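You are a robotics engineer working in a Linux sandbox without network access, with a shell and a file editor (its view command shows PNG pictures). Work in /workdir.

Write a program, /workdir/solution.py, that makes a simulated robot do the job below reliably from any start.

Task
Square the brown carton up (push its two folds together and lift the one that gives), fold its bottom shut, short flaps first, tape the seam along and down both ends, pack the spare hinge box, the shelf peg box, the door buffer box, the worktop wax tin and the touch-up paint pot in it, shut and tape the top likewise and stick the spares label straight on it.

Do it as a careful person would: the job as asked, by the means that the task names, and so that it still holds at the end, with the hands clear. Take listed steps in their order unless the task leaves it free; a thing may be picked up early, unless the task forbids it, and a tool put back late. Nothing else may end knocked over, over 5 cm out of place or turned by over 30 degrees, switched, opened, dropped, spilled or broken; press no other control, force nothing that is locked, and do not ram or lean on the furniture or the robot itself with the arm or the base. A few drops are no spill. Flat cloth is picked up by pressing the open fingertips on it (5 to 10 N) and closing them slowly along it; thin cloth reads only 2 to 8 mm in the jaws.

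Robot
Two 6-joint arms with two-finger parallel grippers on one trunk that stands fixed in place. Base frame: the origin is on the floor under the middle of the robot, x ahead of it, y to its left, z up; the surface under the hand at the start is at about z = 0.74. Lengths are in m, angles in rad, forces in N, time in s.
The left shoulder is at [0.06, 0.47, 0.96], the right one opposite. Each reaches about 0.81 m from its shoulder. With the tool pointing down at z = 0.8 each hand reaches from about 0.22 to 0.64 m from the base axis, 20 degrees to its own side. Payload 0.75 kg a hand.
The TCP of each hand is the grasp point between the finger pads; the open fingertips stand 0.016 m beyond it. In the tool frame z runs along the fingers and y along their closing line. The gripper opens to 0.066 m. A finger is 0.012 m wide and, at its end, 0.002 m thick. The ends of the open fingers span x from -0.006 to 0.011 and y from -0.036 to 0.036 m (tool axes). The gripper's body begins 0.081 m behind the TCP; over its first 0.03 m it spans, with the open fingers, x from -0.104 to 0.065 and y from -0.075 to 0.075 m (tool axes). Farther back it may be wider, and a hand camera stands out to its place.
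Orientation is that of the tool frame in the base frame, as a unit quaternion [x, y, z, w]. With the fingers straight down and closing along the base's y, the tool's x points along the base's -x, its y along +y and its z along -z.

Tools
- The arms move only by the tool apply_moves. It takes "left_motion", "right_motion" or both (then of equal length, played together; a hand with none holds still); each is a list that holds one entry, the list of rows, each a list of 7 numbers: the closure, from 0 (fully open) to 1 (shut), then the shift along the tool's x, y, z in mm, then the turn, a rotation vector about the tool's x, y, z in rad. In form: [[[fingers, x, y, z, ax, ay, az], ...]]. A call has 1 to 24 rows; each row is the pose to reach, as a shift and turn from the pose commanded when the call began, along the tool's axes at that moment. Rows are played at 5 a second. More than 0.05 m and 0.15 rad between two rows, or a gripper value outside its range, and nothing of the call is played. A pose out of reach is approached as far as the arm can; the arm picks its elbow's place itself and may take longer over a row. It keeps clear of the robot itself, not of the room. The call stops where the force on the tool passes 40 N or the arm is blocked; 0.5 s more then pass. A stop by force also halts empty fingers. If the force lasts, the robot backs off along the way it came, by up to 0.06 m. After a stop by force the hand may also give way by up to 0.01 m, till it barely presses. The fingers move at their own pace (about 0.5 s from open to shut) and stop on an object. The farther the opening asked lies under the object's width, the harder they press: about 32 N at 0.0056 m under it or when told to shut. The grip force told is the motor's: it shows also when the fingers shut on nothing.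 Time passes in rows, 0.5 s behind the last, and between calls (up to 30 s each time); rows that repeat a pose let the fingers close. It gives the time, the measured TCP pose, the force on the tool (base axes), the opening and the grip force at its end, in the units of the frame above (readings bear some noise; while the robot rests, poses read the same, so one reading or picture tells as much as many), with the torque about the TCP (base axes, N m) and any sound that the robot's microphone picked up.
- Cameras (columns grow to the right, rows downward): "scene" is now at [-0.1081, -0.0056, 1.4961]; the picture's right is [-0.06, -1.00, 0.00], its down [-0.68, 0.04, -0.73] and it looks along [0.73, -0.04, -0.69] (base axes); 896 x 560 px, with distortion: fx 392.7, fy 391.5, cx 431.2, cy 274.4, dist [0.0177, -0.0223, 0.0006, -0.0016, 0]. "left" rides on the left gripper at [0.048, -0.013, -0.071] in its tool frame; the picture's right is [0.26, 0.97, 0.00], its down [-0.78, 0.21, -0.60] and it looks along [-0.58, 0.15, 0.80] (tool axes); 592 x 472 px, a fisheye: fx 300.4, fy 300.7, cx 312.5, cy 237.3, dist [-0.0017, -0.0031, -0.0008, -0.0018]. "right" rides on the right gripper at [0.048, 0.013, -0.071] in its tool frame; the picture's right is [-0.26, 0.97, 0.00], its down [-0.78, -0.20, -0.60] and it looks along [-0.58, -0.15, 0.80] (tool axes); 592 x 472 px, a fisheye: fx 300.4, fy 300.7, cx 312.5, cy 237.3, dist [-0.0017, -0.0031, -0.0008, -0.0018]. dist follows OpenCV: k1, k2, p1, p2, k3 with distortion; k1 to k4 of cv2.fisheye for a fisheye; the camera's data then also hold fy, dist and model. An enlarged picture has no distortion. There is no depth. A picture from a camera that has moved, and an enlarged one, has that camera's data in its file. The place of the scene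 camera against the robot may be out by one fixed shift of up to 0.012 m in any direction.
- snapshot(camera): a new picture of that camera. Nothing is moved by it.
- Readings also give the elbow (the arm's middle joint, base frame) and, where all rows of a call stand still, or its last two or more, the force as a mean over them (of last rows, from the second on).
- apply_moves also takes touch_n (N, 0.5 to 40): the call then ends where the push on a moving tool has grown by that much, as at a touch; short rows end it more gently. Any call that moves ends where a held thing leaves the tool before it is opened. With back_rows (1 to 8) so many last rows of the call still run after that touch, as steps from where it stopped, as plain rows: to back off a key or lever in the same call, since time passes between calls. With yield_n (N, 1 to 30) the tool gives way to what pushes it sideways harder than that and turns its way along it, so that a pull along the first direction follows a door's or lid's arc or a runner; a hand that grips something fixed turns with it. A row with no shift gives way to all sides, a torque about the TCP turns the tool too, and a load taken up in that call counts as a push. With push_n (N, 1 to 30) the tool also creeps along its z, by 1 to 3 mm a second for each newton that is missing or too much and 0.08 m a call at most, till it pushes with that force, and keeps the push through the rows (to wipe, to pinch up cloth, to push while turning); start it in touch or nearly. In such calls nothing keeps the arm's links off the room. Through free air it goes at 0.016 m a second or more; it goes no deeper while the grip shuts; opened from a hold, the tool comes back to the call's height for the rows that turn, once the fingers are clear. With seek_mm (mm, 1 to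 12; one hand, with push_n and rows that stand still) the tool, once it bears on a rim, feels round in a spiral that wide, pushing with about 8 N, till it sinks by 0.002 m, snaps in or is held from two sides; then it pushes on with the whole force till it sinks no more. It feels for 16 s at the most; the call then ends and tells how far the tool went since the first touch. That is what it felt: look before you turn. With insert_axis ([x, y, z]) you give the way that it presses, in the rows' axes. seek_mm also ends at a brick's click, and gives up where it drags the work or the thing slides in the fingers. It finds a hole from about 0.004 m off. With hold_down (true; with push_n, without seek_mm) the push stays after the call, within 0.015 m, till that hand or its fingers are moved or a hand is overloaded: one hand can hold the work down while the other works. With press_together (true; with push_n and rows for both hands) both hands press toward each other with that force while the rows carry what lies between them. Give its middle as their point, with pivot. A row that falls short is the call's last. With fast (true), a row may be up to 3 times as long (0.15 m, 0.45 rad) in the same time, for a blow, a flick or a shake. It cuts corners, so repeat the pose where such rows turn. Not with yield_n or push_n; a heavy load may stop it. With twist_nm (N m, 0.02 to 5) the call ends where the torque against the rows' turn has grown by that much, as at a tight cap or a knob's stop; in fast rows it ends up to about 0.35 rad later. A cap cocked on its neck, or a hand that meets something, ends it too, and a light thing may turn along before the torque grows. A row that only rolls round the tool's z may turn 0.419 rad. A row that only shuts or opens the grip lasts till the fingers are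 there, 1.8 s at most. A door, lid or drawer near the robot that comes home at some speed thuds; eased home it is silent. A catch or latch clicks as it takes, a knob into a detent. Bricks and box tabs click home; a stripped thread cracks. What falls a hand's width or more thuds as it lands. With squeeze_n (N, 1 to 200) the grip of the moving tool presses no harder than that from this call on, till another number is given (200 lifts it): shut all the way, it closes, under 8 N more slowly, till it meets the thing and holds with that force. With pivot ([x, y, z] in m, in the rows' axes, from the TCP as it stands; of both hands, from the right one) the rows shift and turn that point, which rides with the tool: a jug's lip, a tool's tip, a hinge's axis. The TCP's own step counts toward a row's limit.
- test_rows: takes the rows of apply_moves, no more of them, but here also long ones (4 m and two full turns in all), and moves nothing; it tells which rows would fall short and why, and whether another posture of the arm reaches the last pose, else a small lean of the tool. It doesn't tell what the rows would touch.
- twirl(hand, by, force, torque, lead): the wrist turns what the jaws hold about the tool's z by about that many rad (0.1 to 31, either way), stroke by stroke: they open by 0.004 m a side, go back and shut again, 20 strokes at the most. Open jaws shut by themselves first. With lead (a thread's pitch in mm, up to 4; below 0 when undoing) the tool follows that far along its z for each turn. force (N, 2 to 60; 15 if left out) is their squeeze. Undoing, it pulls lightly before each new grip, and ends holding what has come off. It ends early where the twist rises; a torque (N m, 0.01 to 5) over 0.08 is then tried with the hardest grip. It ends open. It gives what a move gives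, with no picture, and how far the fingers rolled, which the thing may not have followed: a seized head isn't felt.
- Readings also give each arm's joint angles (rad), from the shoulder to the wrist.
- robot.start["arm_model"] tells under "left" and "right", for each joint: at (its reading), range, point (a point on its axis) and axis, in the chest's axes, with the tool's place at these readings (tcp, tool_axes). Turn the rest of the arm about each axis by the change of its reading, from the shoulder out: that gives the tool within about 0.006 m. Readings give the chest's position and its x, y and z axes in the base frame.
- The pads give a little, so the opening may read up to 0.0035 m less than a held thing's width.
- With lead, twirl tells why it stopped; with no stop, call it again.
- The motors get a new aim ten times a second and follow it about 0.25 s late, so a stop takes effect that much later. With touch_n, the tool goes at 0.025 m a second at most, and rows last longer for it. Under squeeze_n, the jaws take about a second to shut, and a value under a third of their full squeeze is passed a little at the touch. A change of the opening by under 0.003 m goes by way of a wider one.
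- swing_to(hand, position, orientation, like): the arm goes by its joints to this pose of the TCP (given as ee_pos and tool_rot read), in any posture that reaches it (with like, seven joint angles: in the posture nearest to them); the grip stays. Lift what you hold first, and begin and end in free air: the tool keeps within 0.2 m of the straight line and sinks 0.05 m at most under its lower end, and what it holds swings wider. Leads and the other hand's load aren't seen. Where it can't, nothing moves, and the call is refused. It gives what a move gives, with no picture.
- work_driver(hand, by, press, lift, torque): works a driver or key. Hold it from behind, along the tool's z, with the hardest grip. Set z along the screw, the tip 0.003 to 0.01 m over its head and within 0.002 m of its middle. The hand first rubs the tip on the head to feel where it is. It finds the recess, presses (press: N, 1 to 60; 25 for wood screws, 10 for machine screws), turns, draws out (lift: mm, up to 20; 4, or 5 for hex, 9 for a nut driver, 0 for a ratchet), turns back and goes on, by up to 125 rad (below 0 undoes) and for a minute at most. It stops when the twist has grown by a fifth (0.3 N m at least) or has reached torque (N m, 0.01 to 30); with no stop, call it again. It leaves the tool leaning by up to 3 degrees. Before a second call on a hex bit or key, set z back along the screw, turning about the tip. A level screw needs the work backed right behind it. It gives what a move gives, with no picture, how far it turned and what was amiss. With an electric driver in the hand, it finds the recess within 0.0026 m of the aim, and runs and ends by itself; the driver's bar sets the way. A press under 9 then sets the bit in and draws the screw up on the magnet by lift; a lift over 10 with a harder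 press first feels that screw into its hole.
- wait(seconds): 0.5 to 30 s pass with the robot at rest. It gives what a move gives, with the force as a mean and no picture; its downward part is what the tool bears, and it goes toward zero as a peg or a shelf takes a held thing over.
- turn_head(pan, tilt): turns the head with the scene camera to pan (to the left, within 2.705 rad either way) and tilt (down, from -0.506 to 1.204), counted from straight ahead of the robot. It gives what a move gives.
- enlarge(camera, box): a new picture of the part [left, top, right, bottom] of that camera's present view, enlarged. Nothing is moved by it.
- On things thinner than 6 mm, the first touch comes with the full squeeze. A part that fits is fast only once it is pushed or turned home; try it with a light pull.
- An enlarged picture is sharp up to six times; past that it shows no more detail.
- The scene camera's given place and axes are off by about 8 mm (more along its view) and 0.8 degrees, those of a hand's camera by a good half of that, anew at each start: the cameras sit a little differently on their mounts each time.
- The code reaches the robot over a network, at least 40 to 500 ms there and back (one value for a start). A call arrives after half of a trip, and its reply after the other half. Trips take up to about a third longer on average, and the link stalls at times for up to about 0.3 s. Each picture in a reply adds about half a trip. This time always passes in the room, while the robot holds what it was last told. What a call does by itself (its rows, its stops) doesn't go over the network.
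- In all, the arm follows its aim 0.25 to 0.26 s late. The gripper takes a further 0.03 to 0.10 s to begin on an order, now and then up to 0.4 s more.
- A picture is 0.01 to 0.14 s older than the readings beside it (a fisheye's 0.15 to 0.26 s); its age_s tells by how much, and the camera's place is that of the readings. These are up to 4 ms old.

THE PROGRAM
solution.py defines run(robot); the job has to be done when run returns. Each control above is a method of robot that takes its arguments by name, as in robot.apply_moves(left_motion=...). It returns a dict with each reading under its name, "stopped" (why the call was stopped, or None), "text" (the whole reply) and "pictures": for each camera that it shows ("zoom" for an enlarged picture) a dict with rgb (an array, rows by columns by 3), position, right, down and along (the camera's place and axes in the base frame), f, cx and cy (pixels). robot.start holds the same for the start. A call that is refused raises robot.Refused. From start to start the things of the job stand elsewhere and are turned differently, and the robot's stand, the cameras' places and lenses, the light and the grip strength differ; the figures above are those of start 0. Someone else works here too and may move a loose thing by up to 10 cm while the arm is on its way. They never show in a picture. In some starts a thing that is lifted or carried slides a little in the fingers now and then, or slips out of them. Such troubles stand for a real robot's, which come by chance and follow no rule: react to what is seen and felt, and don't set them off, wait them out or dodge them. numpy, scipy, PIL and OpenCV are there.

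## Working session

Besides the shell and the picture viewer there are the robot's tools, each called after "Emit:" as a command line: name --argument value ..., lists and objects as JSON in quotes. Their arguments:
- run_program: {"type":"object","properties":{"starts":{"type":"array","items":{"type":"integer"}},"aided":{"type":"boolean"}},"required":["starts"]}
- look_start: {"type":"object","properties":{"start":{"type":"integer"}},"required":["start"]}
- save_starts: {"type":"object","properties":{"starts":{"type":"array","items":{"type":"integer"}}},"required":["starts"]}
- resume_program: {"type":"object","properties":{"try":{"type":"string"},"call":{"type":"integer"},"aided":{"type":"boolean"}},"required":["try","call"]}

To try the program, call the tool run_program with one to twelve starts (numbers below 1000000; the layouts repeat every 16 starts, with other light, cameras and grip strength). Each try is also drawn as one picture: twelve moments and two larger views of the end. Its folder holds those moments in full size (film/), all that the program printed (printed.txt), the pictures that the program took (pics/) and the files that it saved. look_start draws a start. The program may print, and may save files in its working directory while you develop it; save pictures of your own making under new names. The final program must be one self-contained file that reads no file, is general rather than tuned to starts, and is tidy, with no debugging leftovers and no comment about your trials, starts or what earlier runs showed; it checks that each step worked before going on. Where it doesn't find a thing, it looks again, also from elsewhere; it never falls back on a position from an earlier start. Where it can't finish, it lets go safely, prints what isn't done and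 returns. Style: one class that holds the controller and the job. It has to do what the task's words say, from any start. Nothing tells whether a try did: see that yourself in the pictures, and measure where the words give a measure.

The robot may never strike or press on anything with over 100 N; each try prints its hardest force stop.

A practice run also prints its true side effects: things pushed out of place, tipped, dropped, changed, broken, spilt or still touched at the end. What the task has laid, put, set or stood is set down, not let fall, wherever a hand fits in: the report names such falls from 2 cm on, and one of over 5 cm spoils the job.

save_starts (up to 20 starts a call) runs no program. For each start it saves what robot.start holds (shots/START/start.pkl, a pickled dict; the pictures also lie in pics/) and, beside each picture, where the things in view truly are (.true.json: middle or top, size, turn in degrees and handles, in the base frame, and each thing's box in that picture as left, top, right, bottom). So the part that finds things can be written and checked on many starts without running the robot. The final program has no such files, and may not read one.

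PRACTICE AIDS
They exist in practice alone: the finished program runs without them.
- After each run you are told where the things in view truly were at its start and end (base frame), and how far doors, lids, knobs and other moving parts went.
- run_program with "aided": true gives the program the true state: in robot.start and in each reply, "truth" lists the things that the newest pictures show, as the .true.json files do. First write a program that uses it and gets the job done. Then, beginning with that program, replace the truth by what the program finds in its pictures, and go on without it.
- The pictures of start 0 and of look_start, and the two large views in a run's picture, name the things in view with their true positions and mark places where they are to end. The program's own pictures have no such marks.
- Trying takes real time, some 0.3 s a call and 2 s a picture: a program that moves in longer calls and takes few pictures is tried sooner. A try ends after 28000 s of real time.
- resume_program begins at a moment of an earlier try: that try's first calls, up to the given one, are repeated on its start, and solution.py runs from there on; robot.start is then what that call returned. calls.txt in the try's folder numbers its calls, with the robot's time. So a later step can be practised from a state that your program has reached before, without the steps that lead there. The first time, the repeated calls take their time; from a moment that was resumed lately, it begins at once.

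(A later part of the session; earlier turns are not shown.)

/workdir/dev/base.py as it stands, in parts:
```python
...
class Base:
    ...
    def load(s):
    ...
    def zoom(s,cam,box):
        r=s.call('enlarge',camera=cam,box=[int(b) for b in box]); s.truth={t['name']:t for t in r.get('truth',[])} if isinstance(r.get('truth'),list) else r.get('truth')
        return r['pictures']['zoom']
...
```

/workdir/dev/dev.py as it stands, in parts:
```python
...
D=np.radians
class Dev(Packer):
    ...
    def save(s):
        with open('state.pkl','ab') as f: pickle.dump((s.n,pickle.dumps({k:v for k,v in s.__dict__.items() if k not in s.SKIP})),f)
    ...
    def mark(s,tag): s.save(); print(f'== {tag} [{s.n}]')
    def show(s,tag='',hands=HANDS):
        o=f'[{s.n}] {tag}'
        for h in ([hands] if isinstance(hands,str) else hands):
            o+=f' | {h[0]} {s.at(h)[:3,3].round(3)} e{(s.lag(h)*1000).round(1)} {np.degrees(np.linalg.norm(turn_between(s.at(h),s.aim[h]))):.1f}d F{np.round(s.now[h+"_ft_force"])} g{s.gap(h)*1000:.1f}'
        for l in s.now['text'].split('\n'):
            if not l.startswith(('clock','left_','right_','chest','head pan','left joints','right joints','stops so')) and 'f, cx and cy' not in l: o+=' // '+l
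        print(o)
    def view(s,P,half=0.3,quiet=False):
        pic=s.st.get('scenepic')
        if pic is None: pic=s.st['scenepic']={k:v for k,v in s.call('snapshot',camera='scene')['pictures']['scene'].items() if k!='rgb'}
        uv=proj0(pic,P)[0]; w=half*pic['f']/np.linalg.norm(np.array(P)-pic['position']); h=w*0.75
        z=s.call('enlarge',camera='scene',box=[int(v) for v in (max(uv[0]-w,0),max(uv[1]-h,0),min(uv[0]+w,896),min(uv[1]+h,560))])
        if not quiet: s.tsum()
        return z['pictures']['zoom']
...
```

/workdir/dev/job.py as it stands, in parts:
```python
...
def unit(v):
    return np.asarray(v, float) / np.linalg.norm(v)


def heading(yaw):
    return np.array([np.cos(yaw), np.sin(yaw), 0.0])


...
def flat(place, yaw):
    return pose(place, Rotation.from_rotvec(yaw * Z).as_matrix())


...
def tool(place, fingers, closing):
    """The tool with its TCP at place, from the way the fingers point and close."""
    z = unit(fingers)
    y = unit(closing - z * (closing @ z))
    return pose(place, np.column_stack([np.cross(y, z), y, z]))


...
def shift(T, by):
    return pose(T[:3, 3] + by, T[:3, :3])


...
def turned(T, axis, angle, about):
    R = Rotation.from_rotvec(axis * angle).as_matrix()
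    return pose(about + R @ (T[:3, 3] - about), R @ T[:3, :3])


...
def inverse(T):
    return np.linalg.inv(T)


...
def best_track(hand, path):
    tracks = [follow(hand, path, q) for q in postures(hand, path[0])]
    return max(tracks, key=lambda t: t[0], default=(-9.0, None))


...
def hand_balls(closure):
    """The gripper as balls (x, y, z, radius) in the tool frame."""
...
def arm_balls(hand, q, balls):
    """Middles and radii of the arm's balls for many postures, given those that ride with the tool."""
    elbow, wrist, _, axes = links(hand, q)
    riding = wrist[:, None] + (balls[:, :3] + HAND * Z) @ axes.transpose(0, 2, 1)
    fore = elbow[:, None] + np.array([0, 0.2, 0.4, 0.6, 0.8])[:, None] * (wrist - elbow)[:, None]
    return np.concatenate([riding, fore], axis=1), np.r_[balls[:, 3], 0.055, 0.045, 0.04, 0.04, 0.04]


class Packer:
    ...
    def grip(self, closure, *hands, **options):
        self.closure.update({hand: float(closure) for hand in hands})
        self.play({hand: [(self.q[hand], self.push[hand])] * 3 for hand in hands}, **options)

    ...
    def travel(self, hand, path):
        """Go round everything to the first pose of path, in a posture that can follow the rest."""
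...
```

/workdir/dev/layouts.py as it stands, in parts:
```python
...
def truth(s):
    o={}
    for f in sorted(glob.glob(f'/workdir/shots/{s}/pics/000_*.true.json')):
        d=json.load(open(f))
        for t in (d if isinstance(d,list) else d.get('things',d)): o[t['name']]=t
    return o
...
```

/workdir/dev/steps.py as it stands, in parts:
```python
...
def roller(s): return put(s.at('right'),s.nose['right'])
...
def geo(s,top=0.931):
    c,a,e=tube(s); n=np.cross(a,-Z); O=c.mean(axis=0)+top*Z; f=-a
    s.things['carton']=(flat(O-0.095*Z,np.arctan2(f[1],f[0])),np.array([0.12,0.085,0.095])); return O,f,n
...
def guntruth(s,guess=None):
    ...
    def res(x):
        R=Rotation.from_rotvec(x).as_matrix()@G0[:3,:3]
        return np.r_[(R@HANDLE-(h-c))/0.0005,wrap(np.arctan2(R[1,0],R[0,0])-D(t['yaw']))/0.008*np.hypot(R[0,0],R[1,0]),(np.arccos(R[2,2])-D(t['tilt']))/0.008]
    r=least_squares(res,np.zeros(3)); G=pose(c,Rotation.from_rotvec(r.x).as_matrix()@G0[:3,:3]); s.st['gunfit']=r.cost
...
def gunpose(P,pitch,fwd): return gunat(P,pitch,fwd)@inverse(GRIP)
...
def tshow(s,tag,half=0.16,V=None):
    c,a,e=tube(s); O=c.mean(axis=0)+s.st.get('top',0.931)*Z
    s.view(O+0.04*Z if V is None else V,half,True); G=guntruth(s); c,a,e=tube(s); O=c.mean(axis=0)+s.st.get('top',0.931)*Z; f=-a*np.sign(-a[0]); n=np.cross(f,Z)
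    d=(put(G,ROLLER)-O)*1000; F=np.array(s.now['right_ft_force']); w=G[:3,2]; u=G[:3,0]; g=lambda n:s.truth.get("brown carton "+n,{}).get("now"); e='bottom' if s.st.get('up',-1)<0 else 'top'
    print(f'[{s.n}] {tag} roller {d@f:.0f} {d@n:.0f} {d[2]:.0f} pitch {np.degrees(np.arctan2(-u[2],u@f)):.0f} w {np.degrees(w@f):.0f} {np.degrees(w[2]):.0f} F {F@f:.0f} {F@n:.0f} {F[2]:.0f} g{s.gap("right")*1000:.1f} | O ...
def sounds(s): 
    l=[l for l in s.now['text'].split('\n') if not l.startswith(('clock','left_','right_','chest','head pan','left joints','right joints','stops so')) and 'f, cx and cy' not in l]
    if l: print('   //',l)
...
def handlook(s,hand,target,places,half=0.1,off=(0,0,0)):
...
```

Emit:
resume_program --try "058_start13" --call 300 --aided true

```text
start 13: the program ran to its end; ended at 666 s after 18 calls; force stops 0; side effects: spares carton front bottom is still touched; spares gun is still touched; picture: runs/059_start13/film.png
truly, at the start (base frame, m): brown carton middle [0.487, -0.142, 0.742], turned -112.0 degrees; spare hinge box middle [0.392, 0.192, 0.757], turned 100.0 degrees; brown carton inside top [0.445, -0.126, 0.828], turned -112.0 degrees; shelf peg box middle [0.338, 0.027, 0.753], turned -52.0 degrees; door buffer box middle [0.494, 0.179, 0.755], turned -62.0 degrees; worktop wax tin middle [0.37, 0.286, 0.753], turned -118.0 degrees; touch-up paint pot middle [0.48, 0.069, 0.765], turned -167.0 degrees; spares label middle [0.609, 0.121, 0.815], turned -94.0 degrees; brown carton left bottom flap middle [0.416, -0.076, 0.749], turned to 0.0 degrees (shut 90.0, open 0.0); brown carton front bottom flap middle [0.399, -0.107, 0.742], turned to 0.0 degrees (shut 90.0, open 0.0); brown carton back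 bottom flap middle [0.337, -0.265, 0.752], turned to 0.0 degrees (shut 90.0, open 0.0); brown carton left wall middle [0.499, -0.109, 0.749], turned to 2.0 degrees (shut 90.0, open 0.0); label feeder middle [0.635, 0.119, 0.777], turned -94.0 degrees; brown carton back wall middle [0.424, -0.3, 0.752], turned to 178.0 degrees (shut 90.0, open 0.0); brown carton left top flap middle [0.583, -0.143, 0.749], turned to 0.0 degrees (shut 90.0, open 0.0); brown carton front top flap middle [0.574, -0.177, 0.742], turned to 0.0 degrees (shut 90.0, open 0.0)
truly, at the end (base frame, m): brown carton middle [0.417, -0.078, 0.876], turned -150.0 degrees; spare hinge box middle [0.392, 0.192, 0.757], turned 100.0 degrees; brown carton inside top [0.461, -0.153, 0.921], turned -150.0 degrees; shelf peg box middle [0.338, 0.027, 0.753], turned -52.0 degrees; door buffer box middle [0.494, 0.179, 0.755], turned -62.0 degrees; worktop wax tin middle [0.37, 0.286, 0.753], turned -118.0 degrees; touch-up paint pot middle [0.479, 0.074, 0.765], turned -164.0 degrees; spares label middle [0.609, 0.121, 0.815], turned -94.0 degrees; brown carton front bottom flap middle [0.439, -0.116, 0.927], turned to 90.3 degrees (shut 90.0, open 0.0); brown carton right bottom flap middle [0.395, -0.19, 0.923], turned to 90.0 degrees (shut 90.0, open 0.0); blue tape gun middle [0.325, -0.223, 1.023], turned 28.0 degrees; brown carton back bottom flap middle [0.488, -0.188, 0.927], turned to 90.1 degrees (shut 90.0, open 0.0); brown carton right wall middle [0.358, -0.213, 0.876], turned to 92.1 degrees (shut 90.0, open 0.0); brown carton front top flap middle [0.419, -0.082, 0.782], turned to 4.9 degrees (shut 90.0, open 0.0); brown carton left wall middle [0.569, -0.091, 0.876], turned to 92.1 degrees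 (shut 90.0, open 0.0); brown carton right top flap middle [0.359, -0.213, 0.786], turned to 0.6 degrees (shut 90.0, open 0.0)
truly, parts that move: brown carton left bottom flap turns from 90 (shut) to 0 (open) degrees: 0 at the start, 0 to 0 on the way, 0 at the end; brown carton front bottom flap turns from 90 (shut) to 0 (open) degrees: 0 at the start, 0 to 90.3 on the way, 90.3 at the end; brown carton back bottom flap turns from 90 (shut) to 0 (open) degrees: 0 at the start, 0 to 90.3 on the way, 90.1 at the end; brown carton left wall turns from 90 (shut) to 0 (open) degrees: 2 at the start, 2 to 92.1 on the way, 92.1 at the end; brown carton back wall turns from 90 (shut) to 0 (open) degrees: 178 at the start, 87.9 to 178 on the way, 87.9 at the end; brown carton left top flap turns from 90 (shut) to 0 (open) degrees: 0 at the start, 0 to 0 on the way, 0 at the end; brown carton front top flap turns from 90 (shut) to 0 (open) degrees: 0 at the start, 0 to 5 on the way, 4.9 at the end; brown carton right bottom flap turns from 90 (shut) to 0 (open) degrees: 90 at the start, 90 to 90 on the way, 90 at the end
[302] 0 roller -137 -4 -18 pitch 30 w -1 -2 F -2 -0 -4 g21.9 | O [ 0.461 -0.152] 30 F90.3 B90.2 []
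   // ['heard: rip']
[304] 1 roller -137 -5 -27 pitch 30 w -0 -1 F -0 1 -3 g22.4 | O [ 0.461 -0.152] 30 F90.3 B90.2 []
[306] 2 roller -138 -3 -49 pitch 31 w -0 -1 F -1 1 -3 g22.4 | O [ 0.461 -0.152] 30 F90.3 B90.2 []
[308] 3 roller -138 -6 -67 pitch 32 w 0 -1 F -1 -1 -3 g22.4 | O [ 0.461 -0.152] 30 F90.3 B90.2 []
[310] 4 roller -139 -1 -66 pitch 43 w 1 0 F -1 1 -6 g22.5 | O [ 0.461 -0.152] 30 F90.3 B90.1 []
   // ['heard: snap']
[312] 5 roller -141 -3 -65 pitch 54 w 2 0 F -2 1 -5 g22.6 | O [ 0.461 -0.152] 30 F90.3 B90.1 []
[314] 6 roller -153 -6 -62 pitch 65 w 0 -1 F -9 1 -1 g23.6 | O [ 0.461 -0.152] 30 F90.3 B90.1 []
[316] 7 roller -161 -6 -56 pitch 74 w 0 -0 F -11 1 3 g23.6 | O [ 0.462 -0.151] 30 F90.3 B90.1 []
[318] 8 roller -161 -8 -58 pitch 73 w 1 -1 F -10 0 10 g23.7 | O [ 0.462 -0.151] 30 F90.3 B90.1 []
```

```bash
cd /workdir; python3 dev/mont.py last -9 3 450
```

```text
/workdir/runs/059_start13 9 (1350, 846)
```

View /workdir/tmp/m.png

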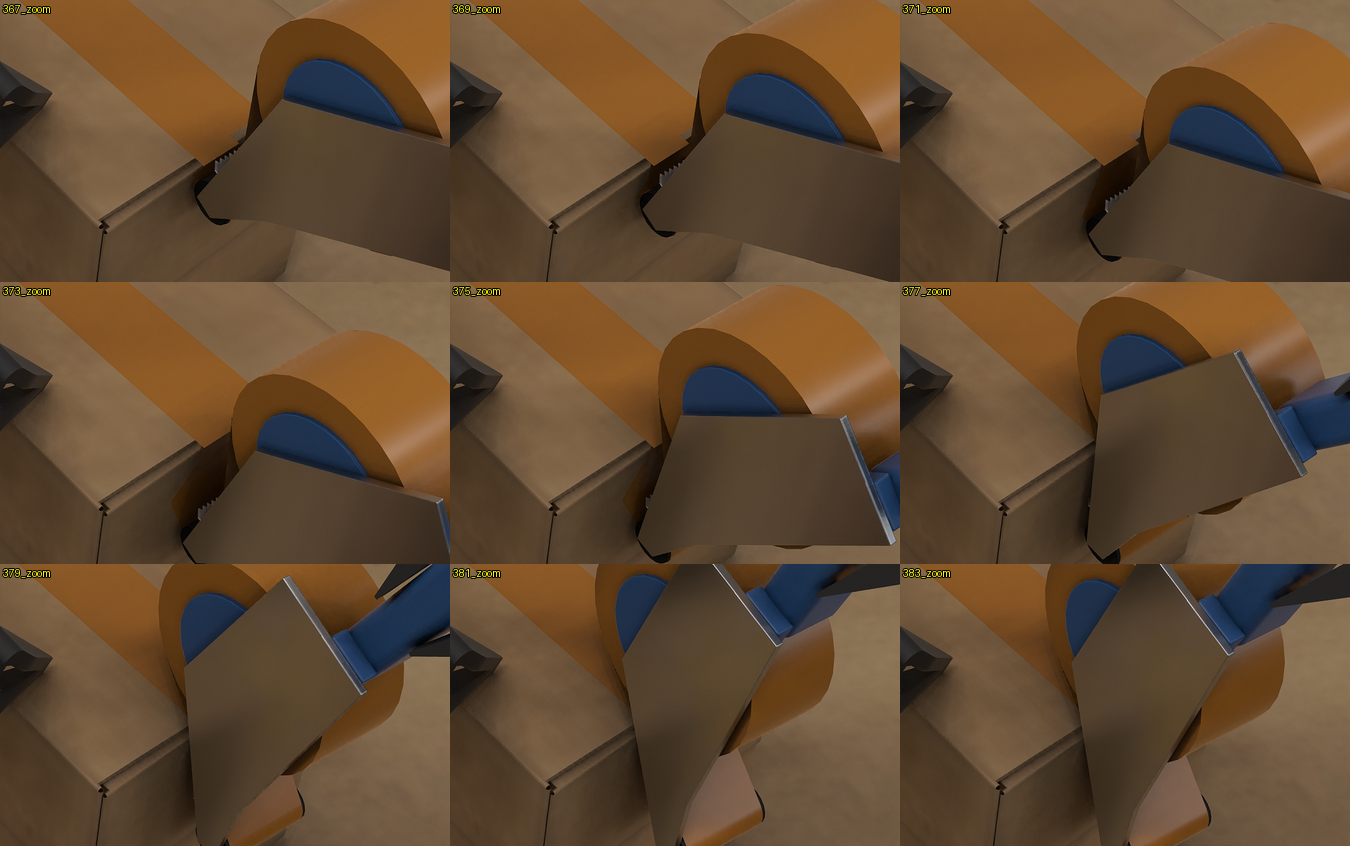

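```bash
cd /workdir; cat > solution.py <<'E'
import sys; sys.path.insert(0,'/workdir/dev')
from steps import *
def run(robot):
    s=Dev(robot,('059',312)); O,f,n=geo(s)
    g=lambda x,h,p: gunpose(O+x*f+h*Z,D(p),f)@inverse(s.st['held'])
    s.go('right',[g(-0.165,-0.055,52),g(-0.17,0.06,52)],step=0.012); sounds(s)
    s.by('left',0.05*Z-0.05*n); s.view(O,0.2)
    G=flat([0.546,-0.595,0.769],D(-8)); T=G@GRIP
    s.travel('right',[shift(T,0.08*Z),T]); s.view([0.546,-0.595,0.8],0.2,True); G1=guntruth(s); E=inverse(s.aim['right']@inverse(GRIP))@G1; print(np.degrees(Rotation.from_matrix(E[:3,:3]).as_rotvec()),E[:3,3])
    s.go('right',shift(T,0.015*Z),step=0.015); s.go('right',T,step=0.004); s.show('down','right'); del s.load['right']; s.nose['right']=TIP*Z
    s.go('right',T); s.grip(0,'right'); s.show('open','right'); s.by('right',0.1*Z); s.view([0.546,-0.595,0.8],0.2,True); print(s.truth.get('blue tape gun')); s.mark('back')
    s.view(O-0.06*f,0.14)
    T=O+0.125*f-0.02*Z
    handlook(s,'right',T,[T+0.08*f+0.15*n+h*Z for h in (0.06,0.1,0.14)],0.08,(-0.4,0,0))
E
python3 dev/dry.py 13 r 2>&1 | tail
```

```text
0.595,0.8],0.2,True); G1=guntruth(s); E=inverse(s.aim['right']@inverse(GRIP))@G1; print(np.degrees(Rotation.from_matrix(E[:3,:3]).as_rotvec()),E[:3,3])
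  File "/workdir/dev/steps.py", line 96, in guntruth
    r=least_squares(res,np.zeros(3)); G=pose(c,Rotation.from_rotvec(r.x).as_matrix()@G0[:3,:3]); s.st['gunfit']=r.cost
    return func(*args, **kwargs)
    raise ValueError("Residuals are not finite in the initial point.")
ValueError: Residuals are not finite in the initial point.
```

```bash
cd /workdir; sed -i 's/(np.arccos(R\[2,2\])-D/(np.arccos(np.clip(R[2,2],-1,1))-D/' dev/steps.py; python3 dev/dry.py 13 r 2>&1 | tail -8
```

```text
# room -9.0 None
# room -9.0 None
# room -9.0 None
# room -9.0 None
# room -9.0 None
# room -9.0 None
# room -9.0 None
# room -9.0 None
```

```bash
cd /workdir; head -n -2 solution.py > tmp/s.py; mv tmp/s.py solution.py; python3 dev/dry.py 13 r 2>&1 | tail -8
```

```text
dry ok 324 0.3 s
```

Emit:
resume_program --try "059_start13" --call 312 --aided true

```text
start 13: the program ran to its end; ended at 678 s after 12 calls; force stops 0; side effects: none; picture: runs/060_start13/film.png
truly, at the start (base frame, m): brown carton middle [0.487, -0.142, 0.742], turned -112.0 degrees; spare hinge box middle [0.392, 0.192, 0.757], turned 100.0 degrees; brown carton inside top [0.445, -0.126, 0.828], turned -112.0 degrees; shelf peg box middle [0.338, 0.027, 0.753], turned -52.0 degrees; door buffer box middle [0.494, 0.179, 0.755], turned -62.0 degrees; worktop wax tin middle [0.37, 0.286, 0.753], turned -118.0 degrees; touch-up paint pot middle [0.48, 0.069, 0.765], turned -167.0 degrees; spares label middle [0.609, 0.121, 0.815], turned -94.0 degrees; brown carton left bottom flap middle [0.416, -0.076, 0.749], turned to 0.0 degrees (shut 90.0, open 0.0); brown carton front bottom flap middle [0.399, -0.107, 0.742], turned to 0.0 degrees (shut 90.0, open 0.0); brown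 carton back bottom flap middle [0.337, -0.265, 0.752], turned to 0.0 degrees (shut 90.0, open 0.0); brown carton left wall middle [0.499, -0.109, 0.749], turned to 2.0 degrees (shut 90.0, open 0.0); label feeder middle [0.635, 0.119, 0.777], turned -94.0 degrees; brown carton back wall middle [0.424, -0.3, 0.752], turned to 178.0 degrees (shut 90.0, open 0.0); brown carton left top flap middle [0.583, -0.143, 0.749], turned to 0.0 degrees (shut 90.0, open 0.0); brown carton front top flap middle [0.574, -0.177, 0.742], turned to 0.0 degrees (shut 90.0, open 0.0)
truly, at the end (base frame, m): brown carton middle [0.418, -0.084, 0.876], turned -150.0 degrees; spare hinge box middle [0.392, 0.192, 0.757], turned 100.0 degrees; brown carton inside top [0.461, -0.159, 0.921], turned -150.0 degrees; shelf peg box middle [0.338, 0.027, 0.753], turned -52.0 degrees; door buffer box middle [0.494, 0.179, 0.755], turned -62.0 degrees; worktop wax tin middle [0.37, 0.286, 0.753], turned -118.0 degrees; touch-up paint pot middle [0.479, 0.074, 0.765], turned -164.0 degrees; spares label middle [0.609, 0.121, 0.815], turned -94.0 degrees; brown carton front bottom flap middle [0.44, -0.121, 0.927], turned to 90.3 degrees (shut 90.0, open 0.0); blue tape gun middle [0.552, -0.593, 0.769], turned -12.0 degrees; brown carton right bottom flap middle [0.395, -0.195, 0.923], turned to 90.0 degrees (shut 90.0, open 0.0); brown carton left bottom flap middle [0.533, -0.119, 0.923], turned to 90.0 degrees (shut 90.0, open 0.0); brown carton back bottom flap middle [0.489, -0.193, 0.927], turned to 90.1 degrees (shut 90.0, open 0.0); brown carton right wall middle [0.359, -0.218, 0.876], turned to 92.1 degrees (shut 90.0, open 0.0); brown carton front top flap middle [0.419, -0.085, 0.783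], turned to 2.1 degrees (shut 90.0, open 0.0); brown carton left wall middle [0.57, -0.096, 0.876], turned to 92.1 degrees (shut 90.0, open 0.0)
truly, parts that move: brown carton left bottom flap turns from 90 (shut) to 0 (open) degrees: 0 at the start, 0 to 90 on the way, 90 at the end; brown carton front bottom flap turns from 90 (shut) to 0 (open) degrees: 0 at the start, 0 to 90.3 on the way, 90.3 at the end; brown carton back bottom flap turns from 90 (shut) to 0 (open) degrees: 0 at the start, 0 to 90.2 on the way, 90.1 at the end; brown carton left wall turns from 90 (shut) to 0 (open) degrees: 2 at the start, 2 to 92.1 on the way, 92.1 at the end; brown carton back wall turns from 90 (shut) to 0 (open) degrees: 178 at the start, 178 to 178 on the way, 178 at the end; brown carton left top flap turns from 90 (shut) to 0 (open) degrees: 0 at the start, 0 to 0 on the way, 0 at the end; brown carton front top flap turns from 90 (shut) to 0 (open) degrees: 0 at the start, 0 to 4.9 on the way, 2.1 at the end; brown carton right bottom flap turns from 90 (shut) to 0 (open) degrees: 90 at the start, 90 to 90 on the way, 90 at the end
   T[315] wall 92.1 | bot L90.0 R90.0 F90.3 B90.1 | top F2.1 | ([0.418, -0.084, 0.876], -150.0, 90)
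[ 1.8052  0.8479 -3.8921] [0.0048 0.0017 0.    ]
[319] down | r [ 0.466 -0.603  0.765] e[-0.3 -2.  -0.3] 0.6d F[-1.  0. -2.] g22.7
[321] open | r [ 0.466 -0.602  0.764] e[-0.4 -1.4 -1.2] 0.4d F[-2.  1.  3.] g66.1
{'name': 'blue tape gun', 'centre': [0.552, -0.593, 0.769], 'size': [0.307, 0.125, 0.058], 'yaw': -12.0, 'tilt': 0, 'foot_top_z': [0.74, 0.798], 'handles': [[0.457, -0.591, 0.769]]}
== back [323]
   T[324] wall 92.1 | bot L90.0 R90.0 F90.3 B90.1 | top F2.1 | ([0.418, -0.084, 0.876], -150.0, 90)
```

```bash
cd /workdir; python3 dev/mont.py last -4 2 700
```

```text
/workdir/runs/060_start13 4 (1400, 878)
```

View /workdir/tmp/m.png

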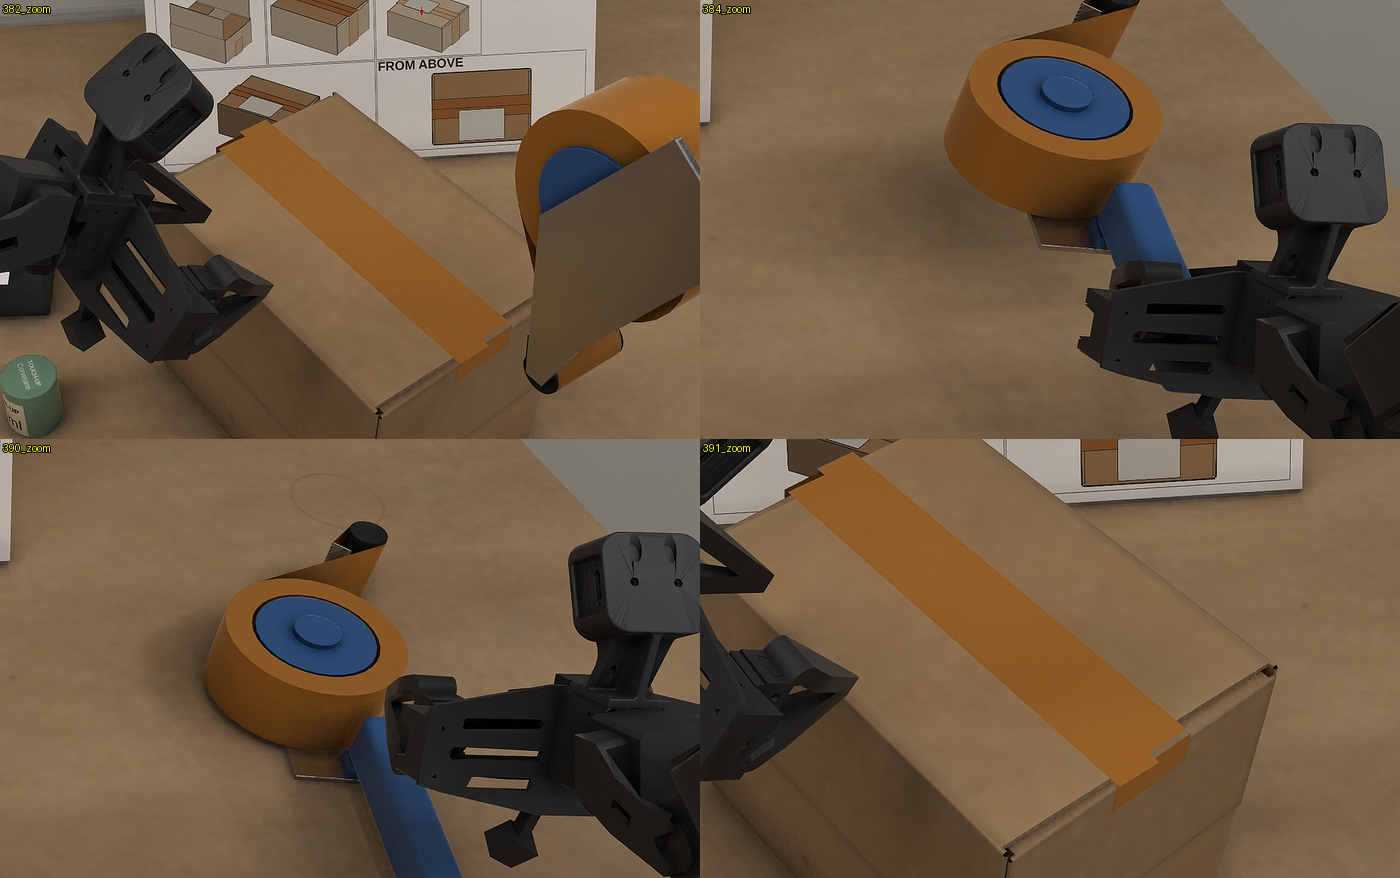

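```bash
cd /workdir; cat >> dev/steps.py <<'E'
def putgun(s,G):
    T=G@GRIP; s.travel('right',[shift(T,0.08*Z),T]); s.go('right',shift(T,0.015*Z),step=0.015); s.go('right',T,step=0.004)
    del s.load['right']; s.nose['right']=TIP*Z; s.go('right',T); s.grip(0,'right'); s.by('right',0.1*Z)
def flippaths(C0,f0,C1,f1,sense,hand,roll,el=14,lift=0.935):
    """C: place of the pinch's middle at the start and the end"""
    k=1 if hand=='left' else -1; P=[]
    def at(C,f,t,el,out):
        n=np.cross(f,Z); T=tip(C-k*(0.087+out)*n,k*n,roll*f); p=C-k*(0.087+out)*n
        T=turned(T,n,sense*t,p); y=T[:3,1]; y=y*np.sign(np.cross(y,k*n)[2]+1e-9)
        return turned(T,y,-D(el),p)
    P=[at(C0,f0,0,el,0.03),at(C0,f0,0,el,0)]
    for t in np.linspace(0,1,9):
        C=C0*(1-t)+C1*t; C[2]=lift; f=unit(f0*(1-t)+f1*t); P.append(at(C,f,np.pi*t,el*np.cos(np.pi*t)**2,0))
    return P+[at(C1+0.012*Z,f1,np.pi,el,0),at(C1,f1,np.pi,el,0),at(C1,f1,np.pi,el,0.03)]
E
cat > tmp/t.py <<'E'
import sys; sys.path.insert(0,'/workdir/dev')
from steps import *
for O,yaw in (([0.461,-0.159],30),([0.42,-0.165],20),([0.42,-0.165],10),([0.46,-0.2],10)):
    f=heading(D(yaw)); C0=np.array([*O,0.74+0.189-0.075]); C1=np.array([*O,0.74+0.075]); out=[]
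    for sense in (1,-1):
        for hand in HANDS:
            for roll in (1,-1):
                P=flippaths(C0,f,C1,f,sense,hand,roll); room,tr=best_track(hand,P)
                if tr is None or room<-1: out.append(f'{sense}{hand[0]}{roll}: --'); continue
                p,r=arm_balls(hand,tr,hand_balls(0)); out.append(f'{sense}{hand[0]}{roll}: {room:.2f} {(p[...,2]-r).min()-0.74:.3f}')
    print(O,yaw,' | '.join(out))
E
python3 tmp/t.py
```

```text
[0.461, -0.159] 30 1l1: -0.03 -0.006 | 1l-1: -- | 1r1: 0.02 0.033 | 1r-1: -0.18 -0.006 | -1l1: -- | -1l-1: -0.01 0.033 | -1r1: -0.18 0.033 | -1r-1: 0.02 -0.006
[0.42, -0.165] 20 1l1: 0.12 -0.006 | 1l-1: 0.12 0.033 | 1r1: 0.30 0.033 | 1r-1: 0.02 -0.006 | -1l1: 0.14 -0.006 | -1l-1: 0.16 0.033 | -1r1: 0.02 0.033 | -1r-1: 0.30 -0.006
[0.42, -0.165] 10 1l1: 0.32 -0.006 | 1l-1: 0.32 0.033 | 1r1: 0.41 0.033 | 1r-1: 0.15 -0.006 | -1l1: 0.32 -0.006 | -1l-1: 0.32 0.033 | -1r1: 0.15 0.033 | -1r-1: 0.41 -0.006
[0.46, -0.2] 10 1l1: 0.19 -0.006 | 1l-1: 0.19 0.033 | 1r1: 0.33 0.033 | 1r-1: 0.08 -0.006 | -1l1: 0.19 -0.006 | -1l-1: 0.19 0.033 | -1r1: 0.08 0.033 | -1r-1: 0.33 -0.006
```

```bash
cd /workdir; cat > solution.py <<'E'
import sys; sys.path.insert(0,'/workdir/dev')
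from steps import *
def run(robot):
    s=Dev(robot,('058',300)); O,f,n=geo(s)
    g=lambda x,h,p: gunpose(O+x*f+h*Z,D(p),f)@inverse(s.st['held'])
    W=[(-0.132,-0.004,28,9*f),(-0.132,-0.03,28,9*f),(-0.132,-0.07,30,9*f),(-0.132,-0.07,56,8*f)]
    for k,(x,h,p,F) in enumerate(W):
        s.go('right',g(x,h,p),step=0.006,turn=0.04,push=F); sounds(s); tshow(s,k,0.1,O-0.12*f-0.02*Z)
    s.go('right',[g(-0.165,-0.055,52),g(-0.17,0.06,52)],step=0.012); sounds(s)
    s.by('left',0.05*Z-0.05*n); putgun(s,flat([0.546,-0.595,0.769],D(-8))); s.view(O-0.06*f,0.14); s.mark('back')
    s.travel('left',tool([0.35,0.1,1.05],-Z,Y)); O,f,n=geo(s)
    O1=np.array([0.42,-0.165,0.931]); f1=heading(D(12))
    P=[tip(O+0.04*Z,-Z,-n),tip(O,-Z,-n),tip(O1,-Z,np.cross(Z,f1))]
    s.travel('right',P); s.go('right',P[1],step=0.01,push=-6*Z); s.go('right',P[2],step=0.01,turn=0.04,push=-6*Z); s.by('right',0.05*Z); s.view(O1,0.25); s.mark('dragged')
E
python3 dev/dry.py 13 r 2>&1 | tail -8
```

```text
dry ok 324 0.4 s
```

Emit:
resume_program --try "058_start13" --call 300 --aided true

```text
start 13: the program ran to its end; ended at 694 s after 24 calls; force stops 0; side effects: none; picture: runs/061_start13/film.png
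truly, at the start (base frame, m): brown carton middle [0.487, -0.142, 0.742], turned -112.0 degrees; spare hinge box middle [0.392, 0.192, 0.757], turned 100.0 degrees; brown carton inside top [0.445, -0.126, 0.828], turned -112.0 degrees; shelf peg box middle [0.338, 0.027, 0.753], turned -52.0 degrees; door buffer box middle [0.494, 0.179, 0.755], turned -62.0 degrees; worktop wax tin middle [0.37, 0.286, 0.753], turned -118.0 degrees; touch-up paint pot middle [0.48, 0.069, 0.765], turned -167.0 degrees; spares label middle [0.609, 0.121, 0.815], turned -94.0 degrees; brown carton left bottom flap middle [0.416, -0.076, 0.749], turned to 0.0 degrees (shut 90.0, open 0.0); brown carton front bottom flap middle [0.399, -0.107, 0.742], turned to 0.0 degrees (shut 90.0, open 0.0); brown carton back bottom flap middle [0.337, -0.265, 0.752], turned to 0.0 degrees (shut 90.0, open 0.0); brown carton left wall middle [0.499, -0.109, 0.749], turned to 2.0 degrees (shut 90.0, open 0.0); label feeder middle [0.635, 0.119, 0.777], turned -94.0 degrees; brown carton back wall middle [0.424, -0.3, 0.752], turned to 178.0 degrees (shut 90.0, open 0.0); brown carton left top flap middle [0.583, -0.143, 0.749], turned to 0.0 degrees (shut 90.0, open 0.0); brown carton front top flap middle [0.574, -0.177, 0.742], turned to 0.0 degrees (shut 90.0, open 0.0)
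truly, at the end (base frame, m): brown carton middle [0.389, -0.092, 0.876], turned -149.0 degrees; spare hinge box middle [0.392, 0.192, 0.757], turned 100.0 degrees; brown carton inside top [0.433, -0.167, 0.921], turned -149.0 degrees; shelf peg box middle [0.338, 0.027, 0.753], turned -52.0 degrees; door buffer box middle [0.494, 0.179, 0.755], turned -62.0 degrees; worktop wax tin middle [0.37, 0.286, 0.753], turned -118.0 degrees; touch-up paint pot middle [0.479, 0.074, 0.765], turned -164.0 degrees; spares label middle [0.609, 0.121, 0.815], turned -94.0 degrees; brown carton front bottom flap middle [0.411, -0.129, 0.927], turned to 90.3 degrees (shut 90.0, open 0.0); brown carton back bottom flap middle [0.461, -0.201, 0.927], turned to 90.1 degrees (shut 90.0, open 0.0); brown carton right bottom flap middle [0.368, -0.204, 0.923], turned to 90.0 degrees (shut 90.0, open 0.0); brown carton left bottom flap middle [0.504, -0.126, 0.923], turned to 90.0 degrees (shut 90.0, open 0.0); brown carton back wall middle [0.483, -0.238, 0.876], turned to 87.9 degrees (shut 90.0, open 0.0); brown carton right wall middle [0.331, -0.227, 0.876], turned to 92.1 degrees (shut 90.0, open 0.0); brown carton left wall middle [0.541, -0.103, 0.876], turned to 92.1 degrees (shut 90.0, open 0.0); brown carton front top flap middle [0.389, -0.093, 0.783], turned to 1.8 degrees (shut 90.0, open 0.0)
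truly, parts that move: brown carton left bottom flap turns from 90 (shut) to 0 (open) degrees: 0 at the start, 0 to 90 on the way, 90 at the end; brown carton front bottom flap turns from 90 (shut) to 0 (open) degrees: 0 at the start, 0 to 90.3 on the way, 90.3 at the end; brown carton back bottom flap turns from 90 (shut) to 0 (open) degrees: 0 at the start, 0 to 90.2 on the way, 90.1 at the end; brown carton left wall turns from 90 (shut) to 0 (open) degrees: 2 at the start, 2 to 92.1 on the way, 92.1 at the end; brown carton back wall turns from 90 (shut) to 0 (open) degrees: 178 at the start, 87.9 to 178 on the way, 87.9 at the end; brown carton left top flap turns from 90 (shut) to 0 (open) degrees: 0 at the start, -0.7 to 0 on the way, -0.7 at the end; brown carton front top flap turns from 90 (shut) to 0 (open) degrees: 0 at the start, 0 to 5.1 on the way, 1.8 at the end; brown carton right bottom flap turns from 90 (shut) to 0 (open) degrees: 90 at the start, 90 to 90 on the way, 90 at the end
[302] 0 roller -136 -3 -14 pitch 31 w 0 -1 F -2 -0 -5 g22.5 | O [ 0.461 -0.152] 30 F90.3 B90.2 []
[304] 1 roller -136 -5 -36 pitch 31 w 1 0 F 1 -0 -4 g23.0 | O [ 0.461 -0.152] 30 F90.3 B90.2 []
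[306] 2 roller -137 -8 -76 pitch 34 w 2 0 F 0 -0 -2 g22.9 | O [ 0.461 -0.152] 30 F90.3 B90.2 []
[308] 3 roller -151 -6 -69 pitch 60 w 1 0 F -10 -1 -2 g23.4 | O [ 0.469 -0.146] 31 F90.3 B90.1 []
   T[317] wall 92.1 | bot L90.0 R90.0 F90.3 B90.1 | top F2.1 | ([0.425, -0.079, 0.876], -149.0, 90)
== back [317]
   T[324] wall 92.1 | bot L90.0 R90.0 F90.3 B90.1 | top F1.8 | ([0.389, -0.092, 0.876], -149.0, 90)
== dragged [324]
```

```bash
cd /workdir; python3 dev/mont.py last -3 3 560
```

```text
/workdir/runs/061_start13 3 (1680, 351)
```

View /workdir/tmp/m.png

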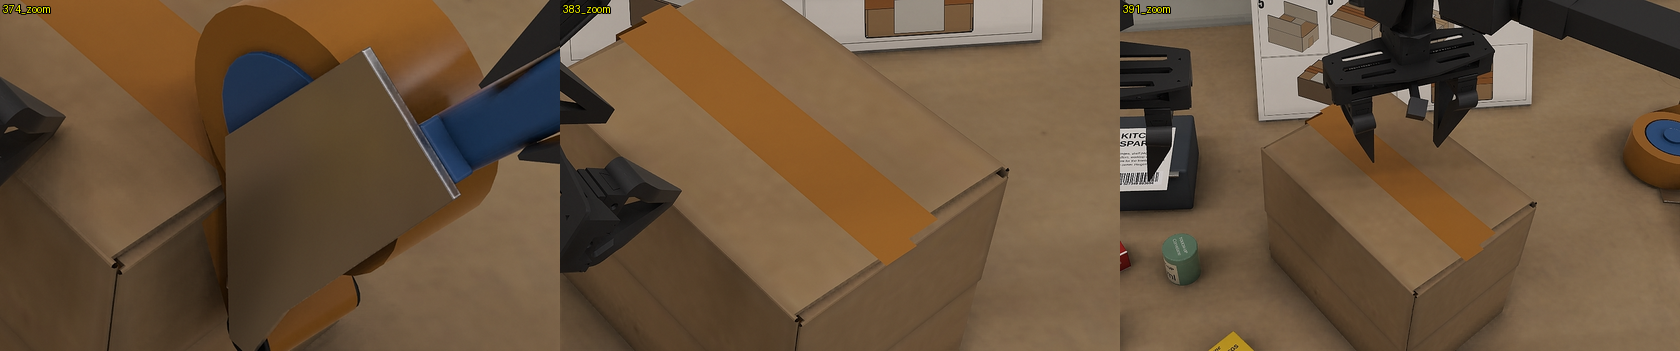

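```bash
cd /workdir; ls runs/061*/pics | grep png | tr '\n' ' '; grep -c . runs/061*/calls.txt; python3 - <<'E'
from PIL import Image
import glob
fs=[glob.glob(f'runs/{r}*/pics/{k}_zoom.png')[0] for r,k in (('058',361),('058',363),('058',369),('059',369),('059',373),('059',375))]+sorted(glob.glob('runs/061*/pics/*zoom.png'))[1:4]
W=Image.new('RGB',(1500,1500))
for i,f in enumerate(fs):
    c=(430,400); im=Image.open(f); W.paste(im.crop((c[0]-150,c[1]-150,c[0]+150,c[1]+150)).resize((500,500),Image.BICUBIC).point(lambda v:min(255,int(255*(v/160)**0.7))),(i%3*500,i//3*500))
W.resize((1260,1260)).save('tmp/m.png')
E
```

```text
366_zoom.png 368_zoom.png 370_zoom.png 372_zoom.png 374_zoom.png 383_zoom.png 391_zoom.png 324
```

View /workdir/tmp/m.png

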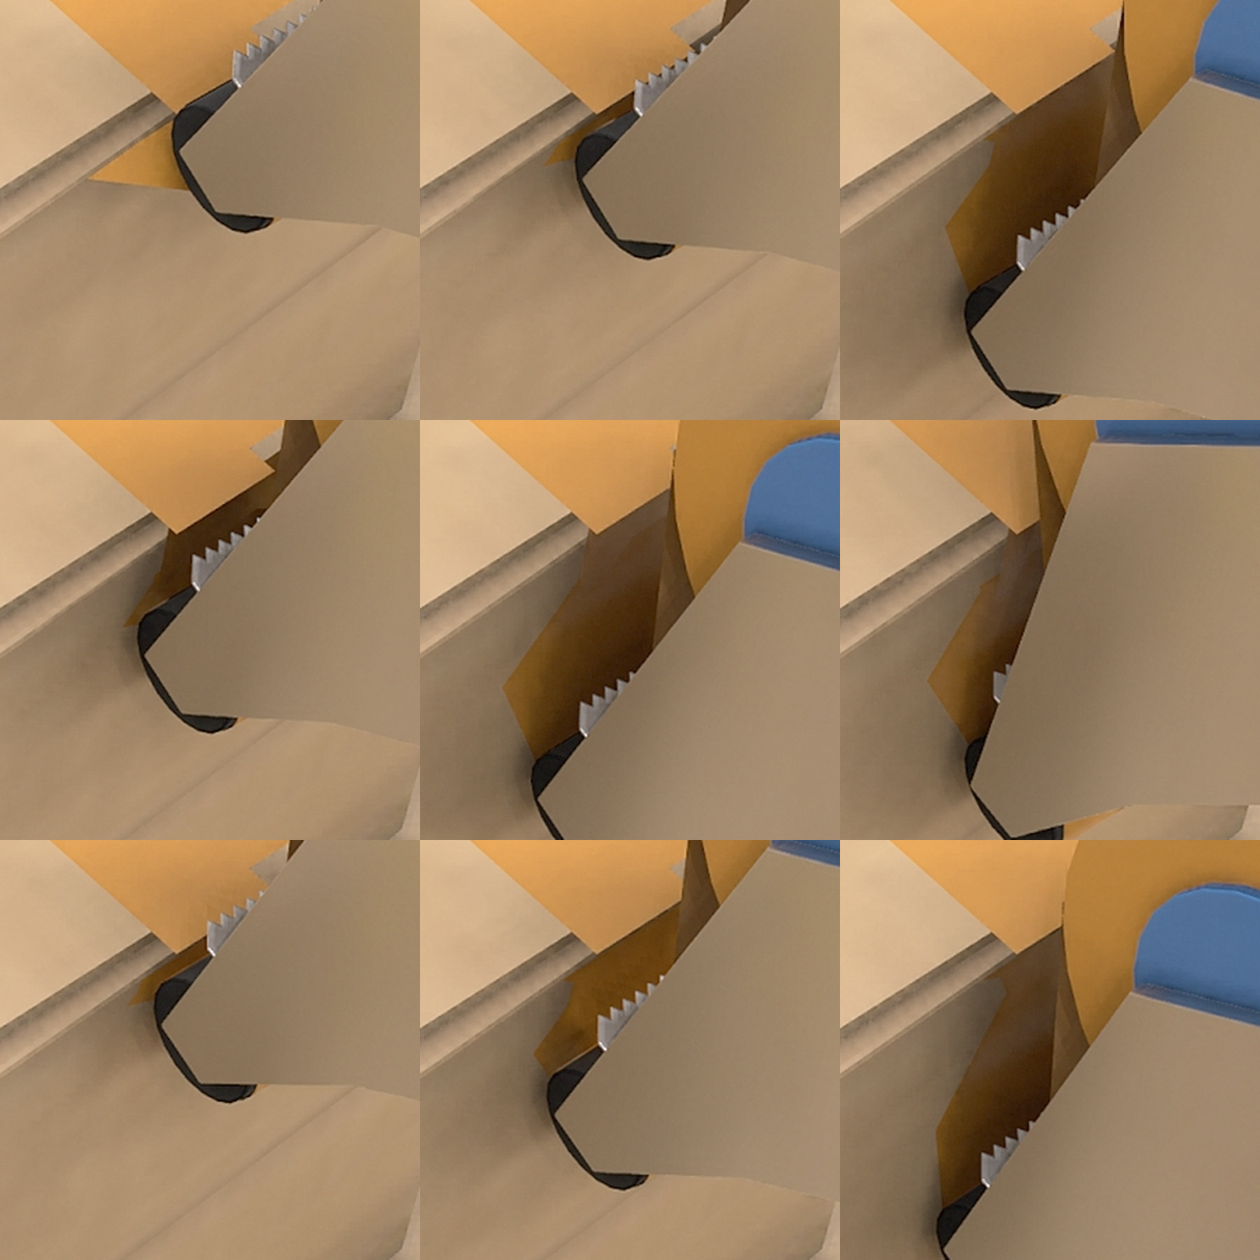

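```bash
cd /workdir; cat > solution.py <<'E'
import sys; sys.path.insert(0,'/workdir/dev')
from steps import *
def run(robot):
    s=Dev(robot,('058',298)); O,f,n=geo(s)
    g=lambda x,h,p: gunpose(O+x*f+h*Z,D(p),f)@inverse(s.st['held'])
    def rep(k):
        sounds(s); l=s.lag('right')*1000; r=(roller(s)-put(s.aim['right'],s.nose['right']))*1000; print(f'     lag {l@f:.1f} {l[2]:.1f} nose {r@f:.1f} {r[2]:.1f} leftF',np.round(s.now['left_ft_force']@f,1)); tshow(s,k,0.1,O-0.12*f-0.02*Z)
    for x,h in ((-0.136,-0.004),(-0.131,-0.002),(-0.126,0),(-0.121,0.002),(-0.116,0.004),(-0.116,-0.01),(-0.116,-0.03),(-0.116,-0.06)):
        s.go('right',g(x,h,26),step=0.005,turn=0.04,push=6*f); rep(x)
    s.go('right',g(-0.122,-0.06,40),step=0.005,turn=0.04,push=6*f); rep('cut')
    s.go('right',g(-0.128,-0.06,49),step=0.005,turn=0.04,push=6*f); rep('cut')
    s.go('right',[g(-0.165,-0.055,49),g(-0.19,0.0,30)],step=0.012); rep('off')
E
python3 dev/dry.py 13 r 2>&1 | tail -8
```

```text
    s.go('right',[g(-0.165,-0.055,49),g(-0.19,0.0,30)],step=0.012); rep('off')
  File "/workdir/dev/job.py", line 315, in go
    self.move({hand: path}, push={hand: push}, **options)
  File "/workdir/dev/job.py", line 309, in move
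    raise Trouble(f"the {hand} hand cannot reach {T[:3, 3].round(2)}")
job.Trouble: the right hand cannot reach [ 0.14 -0.33  1.07]
```

```bash
cd /workdir; sed -i 's/g(-0.19,0.0,30)/g(-0.17,0.07,50)/' solution.py; python3 dev/dry.py 13 r 2>&1 | tail -8
```

```text
dry ok 320 0.1 s
```

Emit:
resume_program --try "058_start13" --call 298 --aided true

```text
start 13: the program ran to its end; ended at 670 s after 22 calls; force stops 0; side effects: spares carton front bottom is still touched; spares gun is still touched; picture: runs/062_start13/film.png
truly, at the start (base frame, m): brown carton middle [0.487, -0.142, 0.742], turned -112.0 degrees; spare hinge box middle [0.392, 0.192, 0.757], turned 100.0 degrees; brown carton inside top [0.445, -0.126, 0.828], turned -112.0 degrees; shelf peg box middle [0.338, 0.027, 0.753], turned -52.0 degrees; door buffer box middle [0.494, 0.179, 0.755], turned -62.0 degrees; worktop wax tin middle [0.37, 0.286, 0.753], turned -118.0 degrees; touch-up paint pot middle [0.48, 0.069, 0.765], turned -167.0 degrees; spares label middle [0.609, 0.121, 0.815], turned -94.0 degrees; brown carton left bottom flap middle [0.416, -0.076, 0.749], turned to 0.0 degrees (shut 90.0, open 0.0); brown carton front bottom flap middle [0.399, -0.107, 0.742], turned to 0.0 degrees (shut 90.0, open 0.0); brown carton back bottom flap middle [0.337, -0.265, 0.752], turned to 0.0 degrees (shut 90.0, open 0.0); brown carton left wall middle [0.499, -0.109, 0.749], turned to 2.0 degrees (shut 90.0, open 0.0); label feeder middle [0.635, 0.119, 0.777], turned -94.0 degrees; brown carton back wall middle [0.424, -0.3, 0.752], turned to 178.0 degrees (shut 90.0, open 0.0); brown carton left top flap middle [0.583, -0.143, 0.749], turned to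 0.0 degrees (shut 90.0, open 0.0); brown carton front top flap middle [0.574, -0.177, 0.742], turned to 0.0 degrees (shut 90.0, open 0.0)
truly, at the end (base frame, m): brown carton middle [0.44, -0.084, 0.876], turned -145.0 degrees; spare hinge box middle [0.392, 0.192, 0.757], turned 100.0 degrees; brown carton inside top [0.49, -0.155, 0.921], turned -145.0 degrees; shelf peg box middle [0.338, 0.027, 0.753], turned -52.0 degrees; door buffer box middle [0.494, 0.179, 0.755], turned -62.0 degrees; worktop wax tin middle [0.37, 0.286, 0.753], turned -118.0 degrees; touch-up paint pot middle [0.479, 0.074, 0.765], turned -164.0 degrees; spares label middle [0.609, 0.121, 0.815], turned -94.0 degrees; brown carton front bottom flap middle [0.465, -0.12, 0.927], turned to 90.2 degrees (shut 90.0, open 0.0); brown carton right bottom flap middle [0.428, -0.197, 0.923], turned to 90.0 degrees (shut 90.0, open 0.0); blue tape gun middle [0.269, -0.27, 1.137], turned 20.0 degrees; brown carton back bottom flap middle [0.521, -0.187, 0.927], turned to 90.0 degrees (shut 90.0, open 0.0); brown carton right wall middle [0.393, -0.224, 0.876], turned to 92.1 degrees (shut 90.0, open 0.0); brown carton front top flap middle [0.438, -0.081, 0.782], turned to -6.1 degrees (shut 90.0, open 0.0); brown carton back wall middle [0.545, -0.223, 0.876], turned to 87.9 degrees (shut 90.0, open 0.0); brown carton left wall middle [0.593, -0.084, 0.876], turned to 92.1 degrees (shut 90.0, open 0.0)
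truly, parts that move: brown carton left bottom flap turns from 90 (shut) to 0 (open) degrees: 0 at the start, 0 to 0 on the way, 0 at the end; brown carton front bottom flap turns from 90 (shut) to 0 (open) degrees: 0 at the start, 0 to 90.3 on the way, 90.2 at the end; brown carton back bottom flap turns from 90 (shut) to 0 (open) degrees: 0 at the start, 0 to 90.3 on the way, 90 at the end; brown carton left wall turns from 90 (shut) to 0 (open) degrees: 2 at the start, 2 to 92.1 on the way, 92.1 at the end; brown carton back wall turns from 90 (shut) to 0 (open) degrees: 178 at the start, 87.9 to 178 on the way, 87.9 at the end; brown carton left top flap turns from 90 (shut) to 0 (open) degrees: 0 at the start, 0 to 0 on the way, 0 at the end; brown carton front top flap turns from 90 (shut) to 0 (open) degrees: 0 at the start, -6.1 to 5 on the way, -6.1 at the end; brown carton right bottom flap turns from 90 (shut) to 0 (open) degrees: 90 at the start, 90 to 90 on the way, 90 at the end
     lag 1.6 4.5 nose 4.8 9.5 leftF -0.0
[300] -0.136 roller -135 -2 -1 pitch 25 w -0 -1 F 1 -1 -3 g21.9 | O [ 0.461 -0.152] 30 F90.3 B90.2 []
     lag 2.3 6.6 nose 5.2 11.0 leftF -0.3
[302] -0.131 roller -133 1 -1 pitch 27 w -2 -1 F -7 -1 -2 g22.0 | O [ 0.461 -0.152] 30 F90.3 B90.2 []
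     lag 1.7 9.5 nose 5.4 15.0 leftF 0.2
[304] -0.126 roller -134 1 -1 pitch 29 w -3 -1 F -11 -1 0 g22.4 | O [ 0.461 -0.152] 30 F90.3 B90.2 []
     lag 1.1 11.1 nose 4.7 16.4 leftF 0.4
[306] -0.121 roller -132 3 1 pitch 29 w -4 -1 F -12 -0 1 g22.7 | O [ 0.462 -0.151] 30 F90.3 B90.2 []
     lag 1.3 10.4 nose 4.4 14.9 leftF 0.3
[308] -0.116 roller -132 2 2 pitch 29 w -5 -1 F -11 -0 1 g23.1 | O [ 0.465 -0.149] 31 F90.3 B90.2 []
     lag 1.4 14.3 nose 7.0 22.6 leftF 0.5
[310] -0.116 roller -133 2 0 pitch 27 w -8 -1 F -11 -1 6 g22.5 | O [ 0.472 -0.147] 32 F90.3 B90.2 []
     lag 2.8 11.4 nose 7.7 18.7 leftF -0.1
[312] -0.116 roller -138 24 -12 pitch 24 w -14 3 F -10 0 4 g21.5 | O [ 0.477 -0.146] 33 F90.3 B90.1 []
     lag 1.8 14.4 nose 9.1 25.3 leftF 1.0
[314] -0.116 roller -138 25 -13 pitch 17 w -18 5 F -8 -4 4 g22.9 | O [ 0.486 -0.151] 34 F90.3 B90.1 []
     lag 3.8 18.7 nose 15.0 29.1 leftF 1.3
[316] cut roller -139 26 -8 pitch 31 w -18 9 F -9 -3 5 g22.8 | O [ 0.491 -0.152] 35 F90.3 B90.1 []
     lag 5.7 23.2 nose 21.7 34.1 leftF 0.6
[318] cut roller -140 26 -7 pitch 41 w -17 11 F -8 -3 6 g22.4 | O [ 0.491 -0.152] 35 F90.3 B90.1 []
   // ['heard: snap']
     lag 3.9 -0.7 nose 2.7 -1.4 leftF 1.2
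[320] off roller -211 -16 61 pitch 55 w -6 4 F -1 0 -6 g22.3 | O [ 0.491 -0.152] 35 F90.2 B90.0 []
```

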